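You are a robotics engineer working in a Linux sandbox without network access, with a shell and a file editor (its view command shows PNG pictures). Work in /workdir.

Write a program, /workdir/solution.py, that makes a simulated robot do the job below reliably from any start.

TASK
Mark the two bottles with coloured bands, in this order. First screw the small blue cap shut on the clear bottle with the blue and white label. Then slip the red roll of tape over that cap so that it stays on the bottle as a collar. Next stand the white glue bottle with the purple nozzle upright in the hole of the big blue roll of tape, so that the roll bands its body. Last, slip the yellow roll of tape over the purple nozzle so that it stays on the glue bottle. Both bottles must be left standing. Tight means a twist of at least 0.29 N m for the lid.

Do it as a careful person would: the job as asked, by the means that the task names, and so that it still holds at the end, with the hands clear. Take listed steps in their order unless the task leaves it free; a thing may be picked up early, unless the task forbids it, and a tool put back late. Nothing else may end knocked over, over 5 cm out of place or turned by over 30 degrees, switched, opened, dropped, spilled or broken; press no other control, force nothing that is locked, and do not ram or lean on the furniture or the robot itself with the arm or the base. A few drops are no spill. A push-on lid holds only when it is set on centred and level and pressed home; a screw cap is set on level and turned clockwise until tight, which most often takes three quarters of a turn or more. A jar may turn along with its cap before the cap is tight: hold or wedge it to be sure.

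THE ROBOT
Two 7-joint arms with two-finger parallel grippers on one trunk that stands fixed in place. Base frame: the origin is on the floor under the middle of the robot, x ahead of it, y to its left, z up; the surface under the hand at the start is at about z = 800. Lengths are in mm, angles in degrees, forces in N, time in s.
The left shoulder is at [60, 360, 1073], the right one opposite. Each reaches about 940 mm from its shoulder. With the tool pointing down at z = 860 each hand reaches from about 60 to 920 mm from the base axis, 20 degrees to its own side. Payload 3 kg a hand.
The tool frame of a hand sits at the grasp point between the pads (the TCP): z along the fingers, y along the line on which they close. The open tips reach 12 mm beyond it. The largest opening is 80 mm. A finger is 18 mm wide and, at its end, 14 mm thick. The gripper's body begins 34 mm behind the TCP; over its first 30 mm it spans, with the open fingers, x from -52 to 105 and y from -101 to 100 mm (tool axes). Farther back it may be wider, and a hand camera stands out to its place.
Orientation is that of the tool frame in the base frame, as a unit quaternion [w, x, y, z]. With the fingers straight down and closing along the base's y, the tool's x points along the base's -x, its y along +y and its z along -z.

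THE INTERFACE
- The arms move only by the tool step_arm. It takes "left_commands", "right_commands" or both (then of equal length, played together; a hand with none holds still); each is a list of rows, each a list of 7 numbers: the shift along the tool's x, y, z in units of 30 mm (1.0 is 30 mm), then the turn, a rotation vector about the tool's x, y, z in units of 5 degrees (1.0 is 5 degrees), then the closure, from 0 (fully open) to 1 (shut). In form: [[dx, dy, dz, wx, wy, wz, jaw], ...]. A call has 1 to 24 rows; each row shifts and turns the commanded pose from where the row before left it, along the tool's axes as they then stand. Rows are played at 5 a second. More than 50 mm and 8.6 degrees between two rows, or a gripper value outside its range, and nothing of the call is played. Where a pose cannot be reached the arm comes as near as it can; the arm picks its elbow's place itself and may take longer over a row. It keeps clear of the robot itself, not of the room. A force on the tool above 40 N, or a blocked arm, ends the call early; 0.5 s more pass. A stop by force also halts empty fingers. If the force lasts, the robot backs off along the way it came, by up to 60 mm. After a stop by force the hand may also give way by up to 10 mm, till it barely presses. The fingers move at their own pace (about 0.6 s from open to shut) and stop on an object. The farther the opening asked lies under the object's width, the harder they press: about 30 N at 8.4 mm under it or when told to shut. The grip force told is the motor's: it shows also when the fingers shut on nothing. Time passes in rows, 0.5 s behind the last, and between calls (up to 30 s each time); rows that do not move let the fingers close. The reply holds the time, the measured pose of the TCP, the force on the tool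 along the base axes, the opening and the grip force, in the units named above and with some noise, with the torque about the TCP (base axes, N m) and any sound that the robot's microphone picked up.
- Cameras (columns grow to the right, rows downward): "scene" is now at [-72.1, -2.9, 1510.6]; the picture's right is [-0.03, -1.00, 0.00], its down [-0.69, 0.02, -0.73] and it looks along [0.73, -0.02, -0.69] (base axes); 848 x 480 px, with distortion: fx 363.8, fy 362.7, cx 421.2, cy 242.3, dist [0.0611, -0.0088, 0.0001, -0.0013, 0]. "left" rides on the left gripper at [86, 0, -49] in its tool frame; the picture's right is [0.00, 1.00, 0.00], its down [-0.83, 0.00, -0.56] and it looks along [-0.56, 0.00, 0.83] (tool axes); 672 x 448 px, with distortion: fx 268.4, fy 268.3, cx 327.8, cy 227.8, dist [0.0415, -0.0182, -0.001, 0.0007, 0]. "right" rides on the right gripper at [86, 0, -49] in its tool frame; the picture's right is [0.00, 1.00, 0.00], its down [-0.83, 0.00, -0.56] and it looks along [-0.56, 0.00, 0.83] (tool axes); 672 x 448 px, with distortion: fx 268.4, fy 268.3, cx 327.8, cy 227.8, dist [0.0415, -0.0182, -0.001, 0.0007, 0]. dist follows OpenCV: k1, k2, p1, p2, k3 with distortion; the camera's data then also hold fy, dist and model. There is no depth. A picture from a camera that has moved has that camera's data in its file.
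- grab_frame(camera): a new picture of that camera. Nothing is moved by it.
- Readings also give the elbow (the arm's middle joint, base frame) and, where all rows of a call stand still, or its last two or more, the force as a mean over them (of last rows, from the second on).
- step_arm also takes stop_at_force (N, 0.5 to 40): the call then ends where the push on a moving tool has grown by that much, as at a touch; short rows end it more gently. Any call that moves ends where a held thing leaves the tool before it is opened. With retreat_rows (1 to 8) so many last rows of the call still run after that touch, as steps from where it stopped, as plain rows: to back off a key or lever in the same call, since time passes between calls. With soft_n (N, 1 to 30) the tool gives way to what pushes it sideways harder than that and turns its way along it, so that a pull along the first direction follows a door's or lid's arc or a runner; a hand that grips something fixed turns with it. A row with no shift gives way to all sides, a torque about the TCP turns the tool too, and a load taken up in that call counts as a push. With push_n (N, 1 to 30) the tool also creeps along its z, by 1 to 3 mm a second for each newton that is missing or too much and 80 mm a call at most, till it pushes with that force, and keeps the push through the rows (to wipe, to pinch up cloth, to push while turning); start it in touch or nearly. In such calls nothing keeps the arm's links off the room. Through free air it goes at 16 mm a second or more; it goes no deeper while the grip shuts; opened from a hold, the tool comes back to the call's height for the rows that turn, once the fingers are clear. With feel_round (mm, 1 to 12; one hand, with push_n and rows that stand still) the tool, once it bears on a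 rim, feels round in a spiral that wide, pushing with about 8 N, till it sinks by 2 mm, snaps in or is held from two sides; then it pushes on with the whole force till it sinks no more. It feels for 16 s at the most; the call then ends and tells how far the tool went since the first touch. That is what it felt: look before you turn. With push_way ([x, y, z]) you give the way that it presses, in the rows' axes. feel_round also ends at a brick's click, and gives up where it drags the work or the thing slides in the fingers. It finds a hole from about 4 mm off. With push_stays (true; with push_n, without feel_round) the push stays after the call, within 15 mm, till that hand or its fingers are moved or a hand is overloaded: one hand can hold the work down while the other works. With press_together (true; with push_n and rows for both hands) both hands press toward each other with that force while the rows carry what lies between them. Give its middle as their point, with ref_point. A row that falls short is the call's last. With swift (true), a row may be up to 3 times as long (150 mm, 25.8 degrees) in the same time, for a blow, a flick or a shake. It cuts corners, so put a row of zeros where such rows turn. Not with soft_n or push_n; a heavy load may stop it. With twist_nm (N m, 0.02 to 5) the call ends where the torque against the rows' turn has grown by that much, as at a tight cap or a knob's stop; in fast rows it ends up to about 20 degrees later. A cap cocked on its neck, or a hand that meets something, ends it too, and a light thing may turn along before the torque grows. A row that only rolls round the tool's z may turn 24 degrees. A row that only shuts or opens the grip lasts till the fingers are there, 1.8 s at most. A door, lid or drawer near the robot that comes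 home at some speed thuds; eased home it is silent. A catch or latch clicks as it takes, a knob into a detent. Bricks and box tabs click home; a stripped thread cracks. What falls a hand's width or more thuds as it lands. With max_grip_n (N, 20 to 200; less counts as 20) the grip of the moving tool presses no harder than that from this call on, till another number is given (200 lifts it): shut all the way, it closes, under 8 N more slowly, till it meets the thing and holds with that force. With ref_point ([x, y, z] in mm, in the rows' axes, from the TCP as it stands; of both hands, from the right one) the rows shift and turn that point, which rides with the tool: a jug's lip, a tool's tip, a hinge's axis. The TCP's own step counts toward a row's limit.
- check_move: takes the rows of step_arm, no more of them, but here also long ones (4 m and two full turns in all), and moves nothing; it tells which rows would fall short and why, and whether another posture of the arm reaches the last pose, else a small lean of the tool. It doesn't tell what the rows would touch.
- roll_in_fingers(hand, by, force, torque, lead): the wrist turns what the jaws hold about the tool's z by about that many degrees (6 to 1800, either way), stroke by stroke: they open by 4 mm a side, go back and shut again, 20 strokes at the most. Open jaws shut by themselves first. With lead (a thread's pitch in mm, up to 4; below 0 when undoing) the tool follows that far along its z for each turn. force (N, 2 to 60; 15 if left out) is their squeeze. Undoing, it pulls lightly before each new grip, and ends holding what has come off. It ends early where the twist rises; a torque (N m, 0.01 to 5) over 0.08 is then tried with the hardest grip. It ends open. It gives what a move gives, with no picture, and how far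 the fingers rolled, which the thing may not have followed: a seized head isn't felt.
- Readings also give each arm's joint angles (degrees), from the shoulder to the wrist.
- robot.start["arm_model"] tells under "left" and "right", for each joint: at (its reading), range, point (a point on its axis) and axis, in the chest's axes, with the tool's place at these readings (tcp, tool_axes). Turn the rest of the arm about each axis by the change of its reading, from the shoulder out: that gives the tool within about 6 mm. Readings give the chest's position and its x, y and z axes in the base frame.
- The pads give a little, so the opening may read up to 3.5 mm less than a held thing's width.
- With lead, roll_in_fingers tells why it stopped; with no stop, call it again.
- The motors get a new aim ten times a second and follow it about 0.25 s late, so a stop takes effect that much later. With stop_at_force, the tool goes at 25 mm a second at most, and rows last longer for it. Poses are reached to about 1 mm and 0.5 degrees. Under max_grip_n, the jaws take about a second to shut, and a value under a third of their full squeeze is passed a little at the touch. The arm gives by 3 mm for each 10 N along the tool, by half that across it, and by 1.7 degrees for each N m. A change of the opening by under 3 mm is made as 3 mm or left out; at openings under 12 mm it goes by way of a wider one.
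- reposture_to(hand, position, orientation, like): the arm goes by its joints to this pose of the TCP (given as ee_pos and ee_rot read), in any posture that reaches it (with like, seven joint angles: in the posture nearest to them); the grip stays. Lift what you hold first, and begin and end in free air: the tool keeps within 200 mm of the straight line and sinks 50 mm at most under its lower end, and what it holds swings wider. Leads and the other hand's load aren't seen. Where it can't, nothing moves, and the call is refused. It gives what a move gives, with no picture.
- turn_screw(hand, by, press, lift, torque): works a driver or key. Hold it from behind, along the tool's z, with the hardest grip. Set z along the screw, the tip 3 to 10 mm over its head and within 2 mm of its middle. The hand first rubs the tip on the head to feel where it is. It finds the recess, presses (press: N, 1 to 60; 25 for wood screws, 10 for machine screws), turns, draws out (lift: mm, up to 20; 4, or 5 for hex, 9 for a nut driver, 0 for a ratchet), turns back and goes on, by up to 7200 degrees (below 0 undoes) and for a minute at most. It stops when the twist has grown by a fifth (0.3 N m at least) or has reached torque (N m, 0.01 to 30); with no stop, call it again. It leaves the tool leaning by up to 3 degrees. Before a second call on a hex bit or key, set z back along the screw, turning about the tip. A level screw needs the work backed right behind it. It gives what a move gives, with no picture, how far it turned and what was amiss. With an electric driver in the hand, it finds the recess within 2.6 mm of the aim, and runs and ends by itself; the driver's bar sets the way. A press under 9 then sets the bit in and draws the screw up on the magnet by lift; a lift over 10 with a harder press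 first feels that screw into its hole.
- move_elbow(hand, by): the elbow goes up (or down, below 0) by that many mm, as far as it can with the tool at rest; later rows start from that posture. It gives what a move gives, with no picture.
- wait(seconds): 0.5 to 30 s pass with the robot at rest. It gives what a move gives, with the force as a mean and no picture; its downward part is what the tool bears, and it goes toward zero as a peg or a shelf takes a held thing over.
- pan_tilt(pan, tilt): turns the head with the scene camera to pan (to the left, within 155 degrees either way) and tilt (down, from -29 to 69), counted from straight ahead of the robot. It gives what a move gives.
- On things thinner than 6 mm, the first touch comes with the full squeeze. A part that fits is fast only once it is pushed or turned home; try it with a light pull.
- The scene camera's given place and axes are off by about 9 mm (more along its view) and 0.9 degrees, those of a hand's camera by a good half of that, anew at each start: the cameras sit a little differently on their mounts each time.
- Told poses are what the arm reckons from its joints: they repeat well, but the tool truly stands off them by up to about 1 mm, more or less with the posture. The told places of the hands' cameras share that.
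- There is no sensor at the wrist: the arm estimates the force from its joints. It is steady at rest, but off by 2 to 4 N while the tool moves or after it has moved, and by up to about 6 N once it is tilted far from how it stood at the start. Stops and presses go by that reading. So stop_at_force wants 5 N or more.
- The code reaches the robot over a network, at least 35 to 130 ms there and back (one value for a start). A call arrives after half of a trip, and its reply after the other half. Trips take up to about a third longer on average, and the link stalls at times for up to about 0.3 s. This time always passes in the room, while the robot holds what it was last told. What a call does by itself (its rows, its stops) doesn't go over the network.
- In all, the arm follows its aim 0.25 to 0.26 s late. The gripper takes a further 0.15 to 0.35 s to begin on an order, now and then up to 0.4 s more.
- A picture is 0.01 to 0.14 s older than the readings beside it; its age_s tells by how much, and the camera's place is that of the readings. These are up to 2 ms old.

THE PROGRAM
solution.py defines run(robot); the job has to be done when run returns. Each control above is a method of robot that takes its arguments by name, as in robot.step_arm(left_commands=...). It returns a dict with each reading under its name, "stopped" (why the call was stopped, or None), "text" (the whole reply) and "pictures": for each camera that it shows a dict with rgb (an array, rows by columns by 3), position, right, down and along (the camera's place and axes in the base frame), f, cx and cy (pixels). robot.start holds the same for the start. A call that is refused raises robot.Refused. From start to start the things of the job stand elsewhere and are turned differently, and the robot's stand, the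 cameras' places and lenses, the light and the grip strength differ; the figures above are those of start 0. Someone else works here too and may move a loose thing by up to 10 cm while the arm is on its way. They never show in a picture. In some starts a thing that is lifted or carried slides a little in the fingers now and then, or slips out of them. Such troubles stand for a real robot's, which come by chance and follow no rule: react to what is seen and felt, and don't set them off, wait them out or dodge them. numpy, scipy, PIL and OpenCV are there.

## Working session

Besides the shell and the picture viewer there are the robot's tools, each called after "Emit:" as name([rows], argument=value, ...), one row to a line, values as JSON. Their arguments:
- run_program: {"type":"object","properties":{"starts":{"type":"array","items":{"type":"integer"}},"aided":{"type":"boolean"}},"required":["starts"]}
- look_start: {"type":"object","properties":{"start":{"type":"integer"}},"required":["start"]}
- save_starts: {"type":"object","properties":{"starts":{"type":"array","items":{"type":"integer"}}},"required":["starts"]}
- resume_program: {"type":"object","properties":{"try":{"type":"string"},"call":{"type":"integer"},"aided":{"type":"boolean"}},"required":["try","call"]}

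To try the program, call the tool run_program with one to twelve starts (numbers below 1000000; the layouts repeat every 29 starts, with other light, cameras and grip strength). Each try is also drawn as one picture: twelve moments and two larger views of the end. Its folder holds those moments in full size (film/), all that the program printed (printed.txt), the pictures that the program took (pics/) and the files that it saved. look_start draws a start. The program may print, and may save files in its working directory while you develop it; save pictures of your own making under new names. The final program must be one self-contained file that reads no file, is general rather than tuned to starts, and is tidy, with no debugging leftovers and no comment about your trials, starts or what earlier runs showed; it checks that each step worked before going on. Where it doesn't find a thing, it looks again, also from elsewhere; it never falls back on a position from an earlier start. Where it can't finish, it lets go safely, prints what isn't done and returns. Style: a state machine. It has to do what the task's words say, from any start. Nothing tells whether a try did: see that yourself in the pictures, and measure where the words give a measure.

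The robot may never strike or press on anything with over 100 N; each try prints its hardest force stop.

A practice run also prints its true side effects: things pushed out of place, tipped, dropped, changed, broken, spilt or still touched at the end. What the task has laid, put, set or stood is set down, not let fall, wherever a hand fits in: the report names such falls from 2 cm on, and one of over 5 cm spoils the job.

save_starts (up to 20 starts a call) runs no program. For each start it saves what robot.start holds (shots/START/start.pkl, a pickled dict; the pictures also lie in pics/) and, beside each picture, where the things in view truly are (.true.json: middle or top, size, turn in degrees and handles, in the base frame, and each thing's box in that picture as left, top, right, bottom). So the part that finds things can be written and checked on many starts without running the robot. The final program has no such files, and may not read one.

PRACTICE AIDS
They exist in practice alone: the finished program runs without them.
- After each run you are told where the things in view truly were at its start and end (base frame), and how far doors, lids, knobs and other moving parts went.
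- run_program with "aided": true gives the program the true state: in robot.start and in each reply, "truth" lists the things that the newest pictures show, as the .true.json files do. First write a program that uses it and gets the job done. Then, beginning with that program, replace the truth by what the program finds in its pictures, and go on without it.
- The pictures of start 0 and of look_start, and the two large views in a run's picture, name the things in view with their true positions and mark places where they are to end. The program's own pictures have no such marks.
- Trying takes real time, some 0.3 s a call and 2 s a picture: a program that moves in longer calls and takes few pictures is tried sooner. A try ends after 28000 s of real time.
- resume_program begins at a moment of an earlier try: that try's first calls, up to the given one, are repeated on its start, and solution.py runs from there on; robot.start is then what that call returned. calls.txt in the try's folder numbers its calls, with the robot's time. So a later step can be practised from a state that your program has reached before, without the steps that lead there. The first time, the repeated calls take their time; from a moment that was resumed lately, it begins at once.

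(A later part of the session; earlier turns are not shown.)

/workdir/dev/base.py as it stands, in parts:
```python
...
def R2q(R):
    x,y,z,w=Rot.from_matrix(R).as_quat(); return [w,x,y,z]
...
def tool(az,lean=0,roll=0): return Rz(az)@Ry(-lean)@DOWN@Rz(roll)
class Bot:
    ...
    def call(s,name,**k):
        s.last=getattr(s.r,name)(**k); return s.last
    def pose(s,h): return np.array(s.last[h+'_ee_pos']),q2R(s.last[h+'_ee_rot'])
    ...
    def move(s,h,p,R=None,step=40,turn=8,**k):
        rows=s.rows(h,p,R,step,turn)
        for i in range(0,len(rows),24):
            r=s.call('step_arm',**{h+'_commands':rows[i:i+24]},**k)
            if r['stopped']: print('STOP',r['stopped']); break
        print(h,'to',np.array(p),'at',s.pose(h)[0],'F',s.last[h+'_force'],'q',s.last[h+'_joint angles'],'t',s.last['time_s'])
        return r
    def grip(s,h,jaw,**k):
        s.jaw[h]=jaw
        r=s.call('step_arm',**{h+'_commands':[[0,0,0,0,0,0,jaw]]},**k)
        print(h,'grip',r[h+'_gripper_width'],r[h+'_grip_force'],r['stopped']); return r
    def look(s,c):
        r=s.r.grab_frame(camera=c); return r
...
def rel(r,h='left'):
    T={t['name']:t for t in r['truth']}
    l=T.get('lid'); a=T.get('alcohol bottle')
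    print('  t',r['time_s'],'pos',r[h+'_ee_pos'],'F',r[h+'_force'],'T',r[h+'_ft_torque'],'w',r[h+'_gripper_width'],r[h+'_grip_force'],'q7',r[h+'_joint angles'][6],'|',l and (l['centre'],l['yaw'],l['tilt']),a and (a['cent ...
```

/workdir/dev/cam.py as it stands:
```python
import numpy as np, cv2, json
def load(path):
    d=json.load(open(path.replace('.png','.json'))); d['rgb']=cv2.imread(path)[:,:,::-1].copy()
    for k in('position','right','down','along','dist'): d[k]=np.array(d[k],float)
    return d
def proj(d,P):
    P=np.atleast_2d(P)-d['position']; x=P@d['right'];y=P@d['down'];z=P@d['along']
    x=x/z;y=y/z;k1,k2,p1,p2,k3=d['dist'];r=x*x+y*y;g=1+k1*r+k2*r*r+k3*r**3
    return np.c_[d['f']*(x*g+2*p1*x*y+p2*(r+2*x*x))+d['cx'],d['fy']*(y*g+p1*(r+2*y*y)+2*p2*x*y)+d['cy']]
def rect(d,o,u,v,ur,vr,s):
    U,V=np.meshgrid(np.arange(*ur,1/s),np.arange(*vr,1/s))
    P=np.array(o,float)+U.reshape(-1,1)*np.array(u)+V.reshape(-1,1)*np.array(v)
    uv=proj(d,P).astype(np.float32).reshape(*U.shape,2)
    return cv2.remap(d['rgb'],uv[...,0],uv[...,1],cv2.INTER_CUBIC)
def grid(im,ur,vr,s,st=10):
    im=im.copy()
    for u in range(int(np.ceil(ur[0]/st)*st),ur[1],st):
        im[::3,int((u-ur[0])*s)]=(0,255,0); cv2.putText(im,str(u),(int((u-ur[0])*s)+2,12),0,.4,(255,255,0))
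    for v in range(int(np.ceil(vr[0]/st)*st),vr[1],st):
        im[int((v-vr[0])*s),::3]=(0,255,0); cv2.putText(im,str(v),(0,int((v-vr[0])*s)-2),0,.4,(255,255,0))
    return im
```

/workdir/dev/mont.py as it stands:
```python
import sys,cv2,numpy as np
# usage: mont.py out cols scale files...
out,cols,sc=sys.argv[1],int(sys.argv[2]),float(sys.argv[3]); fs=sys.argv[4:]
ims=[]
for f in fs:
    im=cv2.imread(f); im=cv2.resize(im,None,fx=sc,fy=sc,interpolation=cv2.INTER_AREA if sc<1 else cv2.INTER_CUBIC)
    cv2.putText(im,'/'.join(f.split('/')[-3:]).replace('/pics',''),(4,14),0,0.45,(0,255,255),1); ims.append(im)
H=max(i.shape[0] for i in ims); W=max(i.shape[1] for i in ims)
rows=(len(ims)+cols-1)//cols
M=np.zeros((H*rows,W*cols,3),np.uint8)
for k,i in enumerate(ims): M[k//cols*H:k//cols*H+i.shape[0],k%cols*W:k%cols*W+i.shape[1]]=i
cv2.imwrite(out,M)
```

Emit:
run_program(starts=[6], aided=true)

```text
start 6: the program ran to its end; ended at 30 s after 16 calls; force stops 0; side effects: none; picture: runs/007_start6/film.png
truly, at the start (base frame, mm): alcohol bottle middle [655.0, 141.0, 874.0], turned 108.0 degrees; insulating tape middle [728.0, 332.0, 809.0], turned -109.0 degrees; glue bottle middle [701.0, -186.0, 887.0], turned -128.0 degrees; masking tape middle [770.0, -27.0, 812.0], turned -147.0 degrees; insulating tape middle [670.0, -301.0, 809.0], turned -148.0 degrees; lid middle [670.0, 250.0, 808.0], turned -90.0 degrees; arming switch middle [879.0, 370.0, 840.0], slid to 0.0 (shut 0.0, open 10.0)
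truly, at the end (base frame, mm): alcohol bottle middle [655.0, 141.0, 874.0], turned 108.0 degrees; insulating tape middle [728.0, 332.0, 809.0], turned -109.0 degrees; glue bottle middle [701.0, -186.0, 887.0], turned -128.0 degrees; masking tape middle [770.0, -27.0, 812.0], turned -147.0 degrees; insulating tape middle [670.0, -301.0, 809.0], turned -148.0 degrees; lid middle [670.0, 250.0, 808.0], turned -90.0 degrees; flight battery middle [885.0, 150.0, 814.0], turned -90.0 degrees; arming switch middle [879.0, 370.0, 840.0], slid to 0.0 (shut 0.0, open 10.0)
truly, parts that move: arming switch slides from 0 (shut) to 10 (open) mm: 0 at the start, 0 to 0 on the way, 0 at the end
left to [ 600  200 1120] at [ 599.7  199.7 1120.7] F [0.2, 0.1, 0.3] q [8.0, 0.9, 8.6, 110.0, -0.3, 69.2, 16.7] t 1.0
right to [ 600 -150 1200] at [ 600.  -150.2 1200.1] F [0.6, -1.4, -0.2] q [11.3, 3.3, 10.3, 95.5, -0.6, 81.5, 21.7] t 2.2
right to [ 600  -30 1220] at [ 600.4  -29.5 1220.2] F [-0.4, 1.7, 1.2] q [14.6, 1.5, 5.3, 107.1, 60.5, 63.2, -95.7] t 5.4
[599.9, 200.2, 1120.1] [0.0, 0.0, 1.0, 0.0] [8.0, 0.8, 8.6, 110.2, -0.2, 69.0, 16.6]
left to [ 600  200 1120] at [ 599.8  199.9 1120.2] F [-0.3, 0.0, -0.8] q [7.5, 1.0, 9.1, 110.0, -0.2, 69.3, -73.3] t 8.7
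[599.8, 199.9, 1120.2] [-0.002, 0.707, 0.707, -0.001] [7.5, 1.0, 9.1, 110.0, -0.2, 69.3, -73.3]
left to [ 600  200 1120] at [ 600.1  200.2 1120.2] F [0.1, 0.0, -0.4] q [6.9, 0.8, 9.7, 110.2, -0.4, 68.9, -163.2] t 11.8
[600.1, 200.2, 1120.2] [-0.002, 1.0, 0.0, 0.001] [6.9, 0.8, 9.7, 110.2, -0.4, 68.9, -163.2]
left to [ 600  200 1120] at [ 600.   200.  1120.2] F [-0.3, 0.0, -1.6] q [7.4, 0.6, 9.1, 110.6, 0.1, 68.4, -73.6] t 15.1
left to [ 600  200 1120] at [ 600.1  200.5 1119.8] F [0.4, -0.9, -1.2] q [8.4, 1.1, 8.1, 109.9, -0.1, 69.5, 102.0] t 20.1
left grip 27.5 0.1 None
[600.1, 200.0, 1120.0] [-0.002, -0.678, 0.735, 0.002] [8.4, 1.1, 8.1, 109.8, -0.1, 69.5, 101.9]
right to [ 560 -250 1250] at [ 559.6 -250.7 1250.1] F [-0.5, 1.0, -1.2] q [0.5, -8.7, 10.8, 102.0, 1.5, 86.5, 11.1] t 25.1
left to [ 600  200 1120] at [ 600.1  200.1 1120.2] F [-0.1, 0.4, 0.4] q [7.9, 0.8, 8.7, 110.2, -0.4, 68.9, 16.3] t 29.4
```

```bash
cd /workdir; cat > dev/m2.py <<'E'
import sys; sys.path.insert(0,'dev')
from cam import *
import glob
fs=sorted(glob.glob('runs/007_start6/pics/*.png'))[3:]
L=[load(f) for f in fs]
for f,d in zip(fs,L): print(f,d['position'],d['along'])
ur=(-150,130);vr=(-300,30)
def side(d): return grid(rect(d,[600,200,1120],[1,0,0],[0,0,-1],ur,vr,2.4),ur,vr,2.4,20)
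A=np.vstack([np.hstack([side(L[0]),side(L[1])]),np.hstack([side(L[2]),side(L[3])])])
cv2.imwrite('v/a.png',A[:,:,::-1])
E
python3 dev/m2.py
```

```text
runs/007_start6/pics/005_right.png [ 601.3 -117.6 1174.8] [0.0016 1.     0.0065]
runs/007_start6/pics/007_right.png [ 600.6 -117.5 1175.2] [0.0036 1.     0.0063]
runs/007_start6/pics/010_right.png [ 600.6 -117.5 1175.2] [0.0036 1.     0.0063]
runs/007_start6/pics/015_right.png [ 600.6 -117.5 1175.2] [0.0036 1.     0.0063]
runs/007_start6/pics/020_scene.png [ -58.9   -0.  1551.3] [ 9.395e-01 -1.000e-04 -3.426e-01]
```

View /workdir/v/a.png

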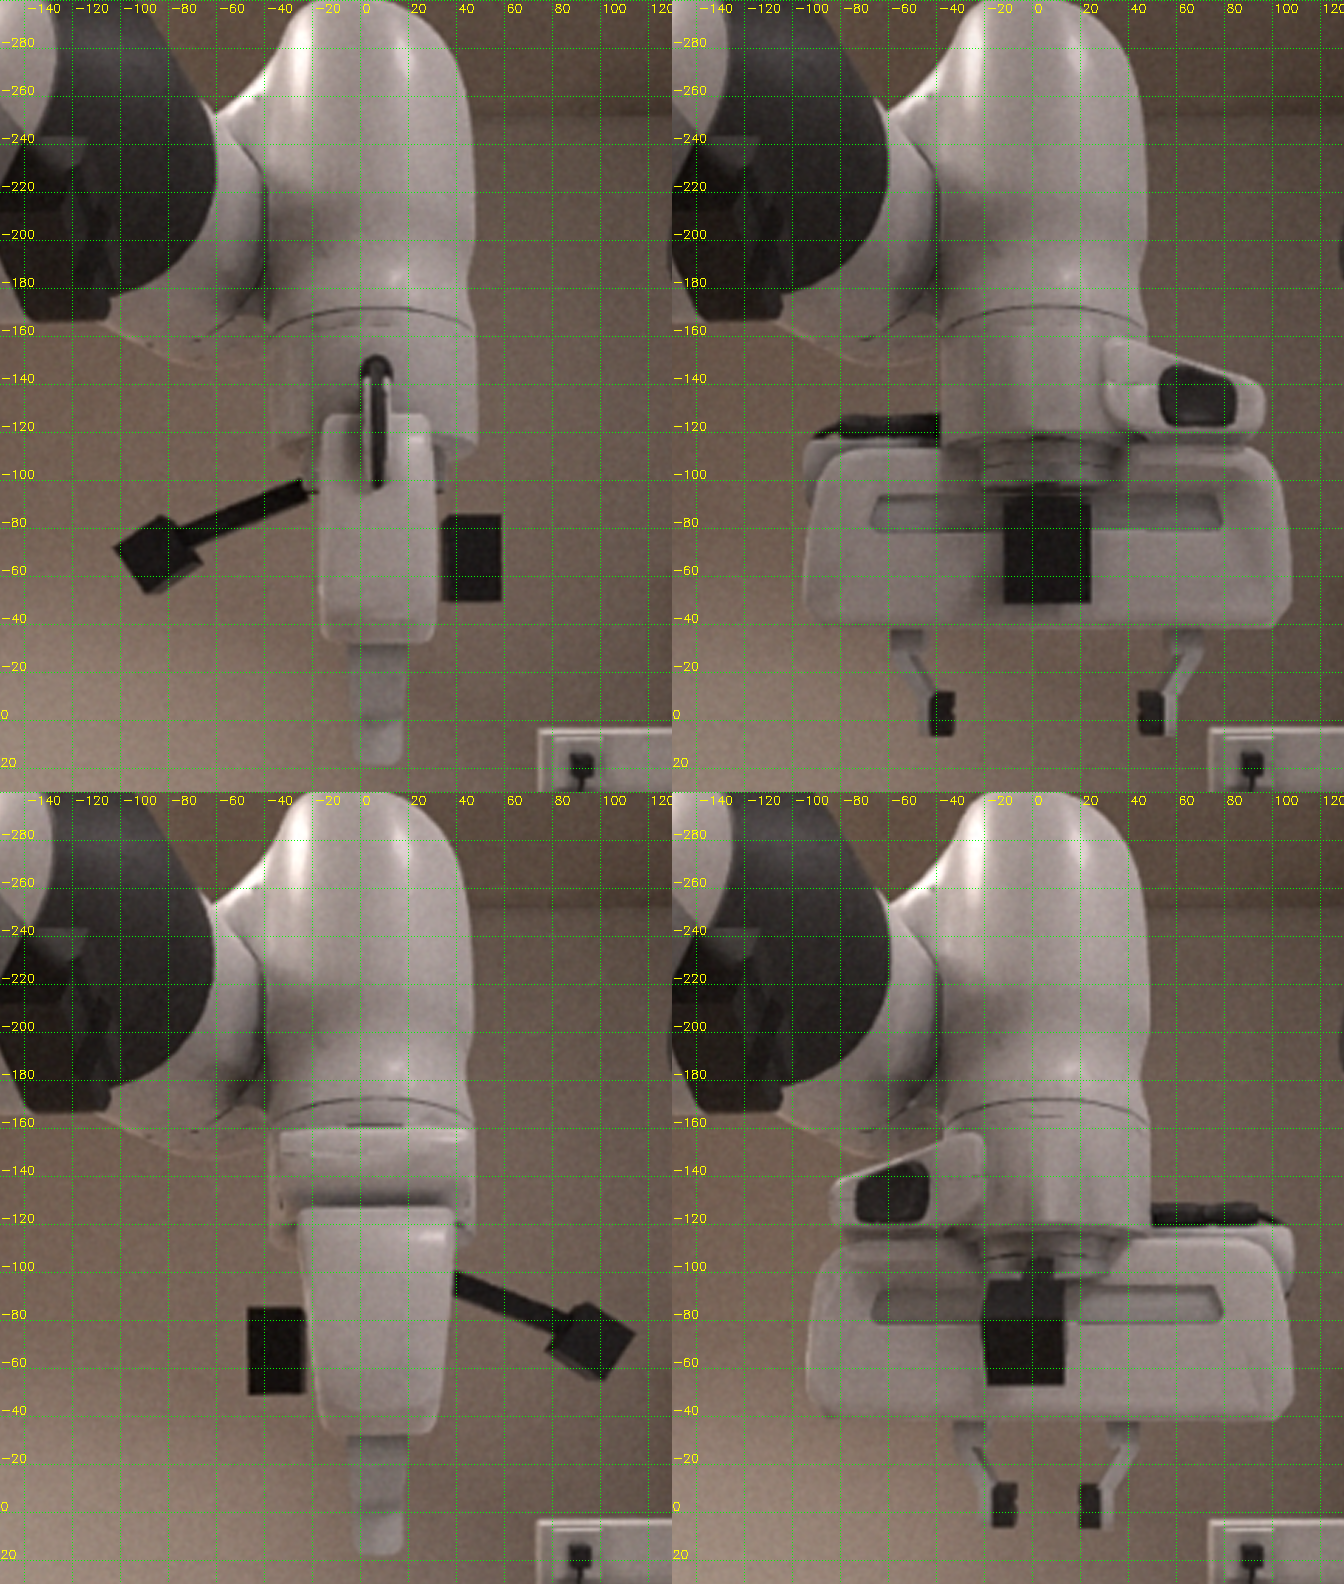

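```bash
cd /workdir; cat >> dev/base.py <<'E'
def repo(b,h,p,R,like):
    r=b.call('reposture_to',hand=h,position=[float(v) for v in p],orientation=[float(v) for v in R2q(R)],like=like)
    print('repo',h,r[h+'_ee_pos'],r[h+'_joint angles'],r['time_s'],r['stopped']); return r
def meanT(b,h,n=6):
    return np.mean([b.call('wait',seconds=0.5)[h+'_ft_torque'] for i in range(n)],0)
E
cat dev/base.py > solution.py; cat >> solution.py <<'E'
def run(robot):
    b=Bot(robot)
    B=np.array([655,141.])
    b.grip('left',0.4)
    b.move('left',[655,141,1050],None)
    b.jaw['left']=0
    b.move('left',[655,300,1150],None)
    R=tool(-90,75)
    repo(b,'left',[655,250,1100],R,[-27,30,38,110,64,54,-136])
    b.move('left',[655,220,913],R); b.look('left')
    b.move('left',[655,146,893],R,step=15); b.look('left'); b.look('scene')
    b.grip('left',1); rel(b.look('left') and b.last)
    b.jaw['right']=0.5
    R=tool(70,10)
    b.move('right',[655,141,1020],R); b.look('right')
    r=b.move('right',[655,141,954],R,step=10); print(r['text']); b.look('right'); b.look('scene')
    b.grip('right',1); rel(b.last,'right')
    print('T0',meanT(b,'right'),meanT(b,'left'))
    for i in range(18):
        p,R=b.pose('right')
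        w=R.T@[0,0,-1]
        r=b.call('step_arm',right_commands=[[0,0,0,*map(float,w*(10 if i<4 else 4)/2/5),1]]*2); rel(r,'right')
        print('     T',meanT(b,'right',4),[l for l in r['text'].split('\n') if ':' not in l or 'sound' in l or 'short' in l])
    b.look('right')
E
```

```text
(no output)
```

Emit:
resume_program(try="004_start6", call=18, aided=true)

```text
start 6: the program ran to its end; ended at 156 s after 120 calls; force stops 0; side effects: alcohol is still touched; alcohol/cap is still touched; picture: runs/008_start6/film.png
truly, at the start (base frame, mm): alcohol bottle middle [655.0, 141.0, 874.0], turned 108.0 degrees; insulating tape middle [728.0, 332.0, 809.0], turned -109.0 degrees; glue bottle middle [701.0, -186.0, 887.0], turned -128.0 degrees; masking tape middle [770.0, -27.0, 812.0], turned -147.0 degrees; insulating tape middle [670.0, -301.0, 809.0], turned -148.0 degrees; lid middle [670.0, 250.0, 808.0], turned -90.0 degrees; arming switch middle [879.0, 370.0, 840.0], slid to 0.0 (shut 0.0, open 10.0)
truly, at the end (base frame, mm): alcohol bottle middle [654.0, 141.0, 874.0], turned 102.0 degrees; insulating tape middle [728.0, 332.0, 809.0], turned -109.0 degrees; glue bottle middle [701.0, -186.0, 887.0], turned -128.0 degrees; masking tape middle [770.0, -27.0, 812.0], turned -147.0 degrees; insulating tape middle [670.0, -301.0, 809.0], turned -148.0 degrees; lid middle [654.0, 142.0, 944.0], turned -86.0 degrees; flight battery middle [885.0, 150.0, 814.0], turned -90.0 degrees; red lead of the blue battery middle [896.0, 74.0, 804.0]; blue battery plug middle [885.0, 21.0, 804.0], turned 0.0 degrees; black lead of the blue battery middle [906.0, 75.0, 803.0]; pitch stick middle [923.0, 367.0, 851.0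], turned to 0.0 degrees (shut -26.0, open 26.0); radio transmitter middle [919.0, 410.0, 818.0], turned -90.0 degrees; flight camera middle [1068.0, 157.0, 842.0], turned to 17.0 degrees (shut 0.0, open 50.0)
truly, parts that move: arming switch slides from 0 (shut) to 10 (open) mm: 0 at the start, 0 to 0 on the way, 0 at the end; pitch stick turns from -26 (shut) to 26 (open) degrees: 0 at the start, 0 to 0 on the way, 0 at the end; front left motor turns from 0 (shut) to 360 (open) degrees: -0 at the start, -0 to -0 on the way, -0 at the end; flight camera turns from 0 (shut) to 50 (open) degrees: 17 at the start, 17 to 17 on the way, 17 at the end; beeper switch slides from 0 (shut) to 10 (open) mm: 0 at the start, 0 to 0 on the way, 0 at the end
0.13, 0.12] w 26.8 25.3 q7 27.8 | ([654.0, 141.0, 944.0], -52.0, 0) ([654.0, 141.0, 874.0], 103.0, 0) rel 205.0 None []
     T [ 0.02 -0.12  0.1 ] []
  t 96.6 pos [655.4, 140.9, 953.7] F [1.5, -1.8, -0.1] T [0.08, 0.04, -0.01] w 26.8 25.8 q7 31.7 | ([655.0, 141.0, 944.0], -56.0, 0) ([655.0, 141.0, 874.0], 103.0, 0) rel 201.0 None []
     T [ 0.11  0.02 -0.02] []
  t 102.1 pos [655.4, 141.1, 953.7] F [1.5, -1.7, 0.3] T [0.14, -0.05, 0.08] w 26.8 26.1 q7 35.8 | ([655.0, 141.0, 944.0], -60.0, 0) ([655.0, 141.0, 874.0], 103.0, 0) rel 197.0 None []
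     T [ 0.13 -0.08  0.07] []
  t 107.6 pos [655.1, 141.1, 953.7] F [2.4, -0.9, 0.0] T [0.22, -0.21, -0.01] w 26.8 26.0 q7 39.8 | ([654.0, 141.0, 944.0], -64.0, 0) ([655.0, 141.0, 874.0], 103.0, 0) rel 193.0 None []
     T [ 0.14 -0.17 -0.01] []
  t 113.1 pos [655.5, 141.4, 953.7] F [0.9, -2.7, 0.9] T [0.08, -0.11, 0.11] w 26.8 26.5 q7 43.8 | ([655.0, 142.0, 944.0], -68.0, 0) ([655.0, 141.0, 874.0], 103.0, 0) rel 189.0 None []
     T [ 0.05 -0.22  0.17] []
  t 118.7 pos [655.1, 141.0, 953.7] F [2.2, -1.5, 1.1] T [0.03, 0.0, 0.19] w 26.8 25.6 q7 47.6 | ([654.0, 141.0, 944.0], -72.0, 0) ([655.0, 141.0, 874.0], 103.0, 0) rel 185.0 None []
     T [ 0.05 -0.02  0.2 ] []
  t 124.2 pos [655.1, 141.2, 953.7] F [1.6, -2.2, 0.3] T [0.08, 0.11, 0.29] w 26.8 26.3 q7 51.5 | ([654.0, 141.0, 944.0], -76.0, 0) ([655.0, 141.0, 874.0], 103.0, 0) rel 181.0 None []
     T [0.07 0.12 0.29] []
  t 129.8 pos [654.9, 141.0, 953.6] F [2.4, -2.0, 0.0] T [0.16, -0.19, 0.22] w 26.8 26.2 q7 55.1 | ([654.0, 141.0, 944.0], -80.0, 0) ([654.0, 141.0, 874.0], 103.0, 0) rel 177.0 None []
     T [ 0.13 -0.18  0.2 ] []
  t 135.3 pos [655.0, 141.0, 953.6] F [1.1, -2.8, 1.0] T [0.11, -0.05, 0.35] w 26.8 25.8 q7 58.7 | ([654.0, 141.0, 944.0], -83.0, 0) ([654.0, 141.0, 874.0], 102.0, 0) rel 175.0 None []
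     T [ 0.13 -0.03  0.37] []
  t 140.7 pos [655.0, 140.8, 953.6] F [0.1, -1.6, 1.3] T [0.1, 0.0, 0.52] w 26.8 26.0 q7 62.7 | ([655.0, 141.0, 944.0], -86.0, 0) ([655.0, 141.0, 874.0], 102.0, 0) rel 172.0 None []
     T [0.08 0.   0.51] []
  t 146.2 pos [654.9, 141.2, 953.6] F [0.0, -2.1, 0.7] T [0.09, -0.11, 0.49] w 26.8 25.7 q7 66.6 | ([655.0, 141.0, 944.0], -86.0, 0) ([655.0, 141.0, 874.0], 102.0, 0) rel 172.0 None []
     T [ 0.09 -0.1   0.46] []
  t 151.6 pos [654.9, 141.0, 953.7] F [2.4, -3.1, 0.9] T [0.12, 0.03, 0.47] w 26.8 25.7 q7 70.3 | ([654.0, 142.0, 944.0], -86.0, 0) ([654.0, 141.0, 874.0], 102.0, 0) rel 172.0 None []
     T [0.13 0.02 0.47] []
```

```bash
cd /workdir; cut -c1-260 runs/008_start6/printed.txt | head -50 | grep -v "^chest\|^head"; python3 dev/mont.py v/a.png 3 0.8 $(ls runs/008_start6/pics/*.png | tail -n 9)
```

```text
left grip 47.5 0.1 None
left to [ 655  141 1050] at [ 654.   140.7 1046. ] F [0.9, -0.8, -1.1] q [-21.0, 22.1, 47.1, 100.8, -18.0, 64.9, -148.6] t 26.1
left to [ 655  300 1150] at [ 655.7  298.  1150.7] F [0.5, 1.7, -0.6] q [-35.9, 9.1, 45.1, 98.4, -6.9, 75.2, -169.8] t 28.5
repo left [654.9, 249.9, 1100.3] [-49.4, 21.7, 46.8, 109.7, 61.5, 76.7, -121.5] 31.6 None
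left to [655 220 913] at [655.6 218.9 913.2] F [0.0, 0.9, 0.5] q [-40.7, 42.7, 42.0, 110.4, 56.9, 61.9, -135.7] t 33.3
left to [655 146 893] at [655.2 145.9 892.9] F [-0.6, 1.6, 0.8] q [-34.3, 46.3, 44.0, 109.9, 60.3, 53.8, -136.9] t 35.5
left grip 53.9 26.4 None
  t 37.5 pos [654.9, 146.2, 892.7] F [-0.8, 0.8, 0.9] T [0.1, 0.34, -0.43] w 53.9 26.4 q7 -136.9 | ([655.0, 141.0, 945.0], 0.0, 0) ([655.0, 141.0, 874.0], 103.0, 0) rel 257.0 None []
right to [ 655  141 1020] at [ 655.5  140.2 1020.1] F [0.0, -0.2, 1.0] q [26.0, 42.8, 19.9, 67.4, -9.2, 63.3, -26.7] t 40.2
right to [655 141 954] at [655.3 141.  954.2] F [-0.4, 0.9, 0.1] q [26.0, 45.6, 19.0, 72.5, -10.2, 55.0, -26.2] t 42.4
time_s: 42.4
left_ee_pos: [654.9, 146.4, 892.7]
left_ee_rot: [0.429, 0.562, 0.562, -0.429]
left_force: [-0.6, 1.3, 0.4]
left_ft_torque: [0.01, 0.33, -0.34]
left_gripper_width: 53.9
left_grip_force: 26.0
left_joint angles: [-34.4, 46.3, 44.0, 109.9, 60.3, 53.8, -136.9]
left_elbow: [315.1, 465.0, 1249.1]
right_ee_pos: [655.3, 141.0, 954.2]
right_ee_rot: [0.074, -0.571, 0.816, 0.049]
right_force: [-0.4, 0.9, 0.1]
right_ft_torque: [-0.12, -0.11, 0.11]
right_gripper_width: 40.0
right_grip_force: 0.0
right_joint angles: [26.0, 45.6, 19.0, 72.5, -10.2, 55.0, -26.2]
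right_elbow: [299.8, -213.1, 1238.1]
right joints allow a turn about the tool's z of: [160.0, -200.0]
right grip 26.8 25.7 None
  t 43.8 pos [655.2, 141.1, 954.3] F [-0.2, 0.8, 0.2] T [-0.1, -0.12, 0.12] w 26.8 25.7 q7 -26.2 | ([655.0, 141.0, 945.0], 0.0, 0) ([655.0, 141.0, 874.0], 103.0, 0) rel 257.0 None []
T0 [-0.1  -0.11  0.11] [-0.02  0.29 -0.33]
  t 58.2 pos [655.2, 140.9, 954.2] F [0.8, 0.1, 0.3] T [0.01, -0.17, 0.16] w 26.8 25.9 q7 -16.0 | ([655.0, 141.0, 944.0], -10.0, 0) ([655.0, 141.0, 874.0], 103.0, 0) rel 247.0 None []
     T [ 0.   -0.14  0.16] []
  t 63.6 pos [655.3, 140.9, 954.1] F [0.2, 0.1, -0.5] T [-0.06, -0.07, 0.1] w 26.8 26.1 q7 -5.6 | ([655.0, 141.0, 944.0], -20.0, 0) ([655.0, 141.0, 874.0], 103.0, 0) rel 237.0 None []
     T [-0.06 -0.08  0.09] []
  t 69.1 pos [654.8, 140.8, 954.1] F [1.8, -0.5, 0.6] T [0.0, -0.17, 0.11] w 26.8 26.2 q7 5.3 | ([654.0, 141.0, 944.0], -30.0, 0) ([654.0, 141.0, 874.0], 103.0, 0) rel 227.0 None []
     T [-0.01 -0.14  0.12] []
  t 74.8 pos [655.0, 141.1, 953.9] F [2.1, -1.1, 0.6] T [0.04, -0.2, 0.12] w 26.8 25.3 q7 15.6 | ([654.0, 141.0, 944.0], -40.0, 0) ([654.0, 141.0, 874.0], 103.0, 0) rel 217.0 None []
     T [ 0.02 -0.17  0.09] []
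  t 80.2 pos [655.4, 140.9, 953.9] F [1.2, -0.6, 0.3] T [-0.02, -0.15, 0.14] w 26.8 25.9 q7 19.4 | ([655.0, 141.0, 944.0], -44.0, 0) ([655.0, 141.0, 874.0], 103.0, 0) rel 213.0 None []
     T [-0.03 -0.16  0.14] []
  t 85.7 pos [655.3, 141.1, 953.8] F [1.7, -1.5, 0.2] T [0.08, -0.09, 0.07] w 26.8 26.3 q7 23.7 | ([655.0, 141.0, 944.0], -48.0, 0) ([655.0, 141.0, 874.0], 103.0, 0) rel 209.0 None []
     T [ 0.05 -0.08  0.06] []
  t 91.2 pos [655.1, 140.9, 953.8] F [3.1, -1.5, 0.3] T [0.02, -0.13, 0.12] w 26.8 25.3 q7 27.8 | ([654.0, 141.0, 944.0], -52.0, 0) ([654.0, 141.0, 874.0], 103.0, 0) rel 205.0 None []
     T [ 0.02 -0.12  0.1 ] []
  t 96.6 pos [655.4, 140.9, 953.7] F [1.5, -1.8, -0.1] T [0.08, 0.04, -0.01] w 26.8 25.8 q7 31.7 | ([655.0, 141.0, 944.0], -56.0, 0) ([655.0, 141.0, 874.0], 103.0, 0) rel 201.0 None []
     T [ 0.11  0.02 -0.02] []
```

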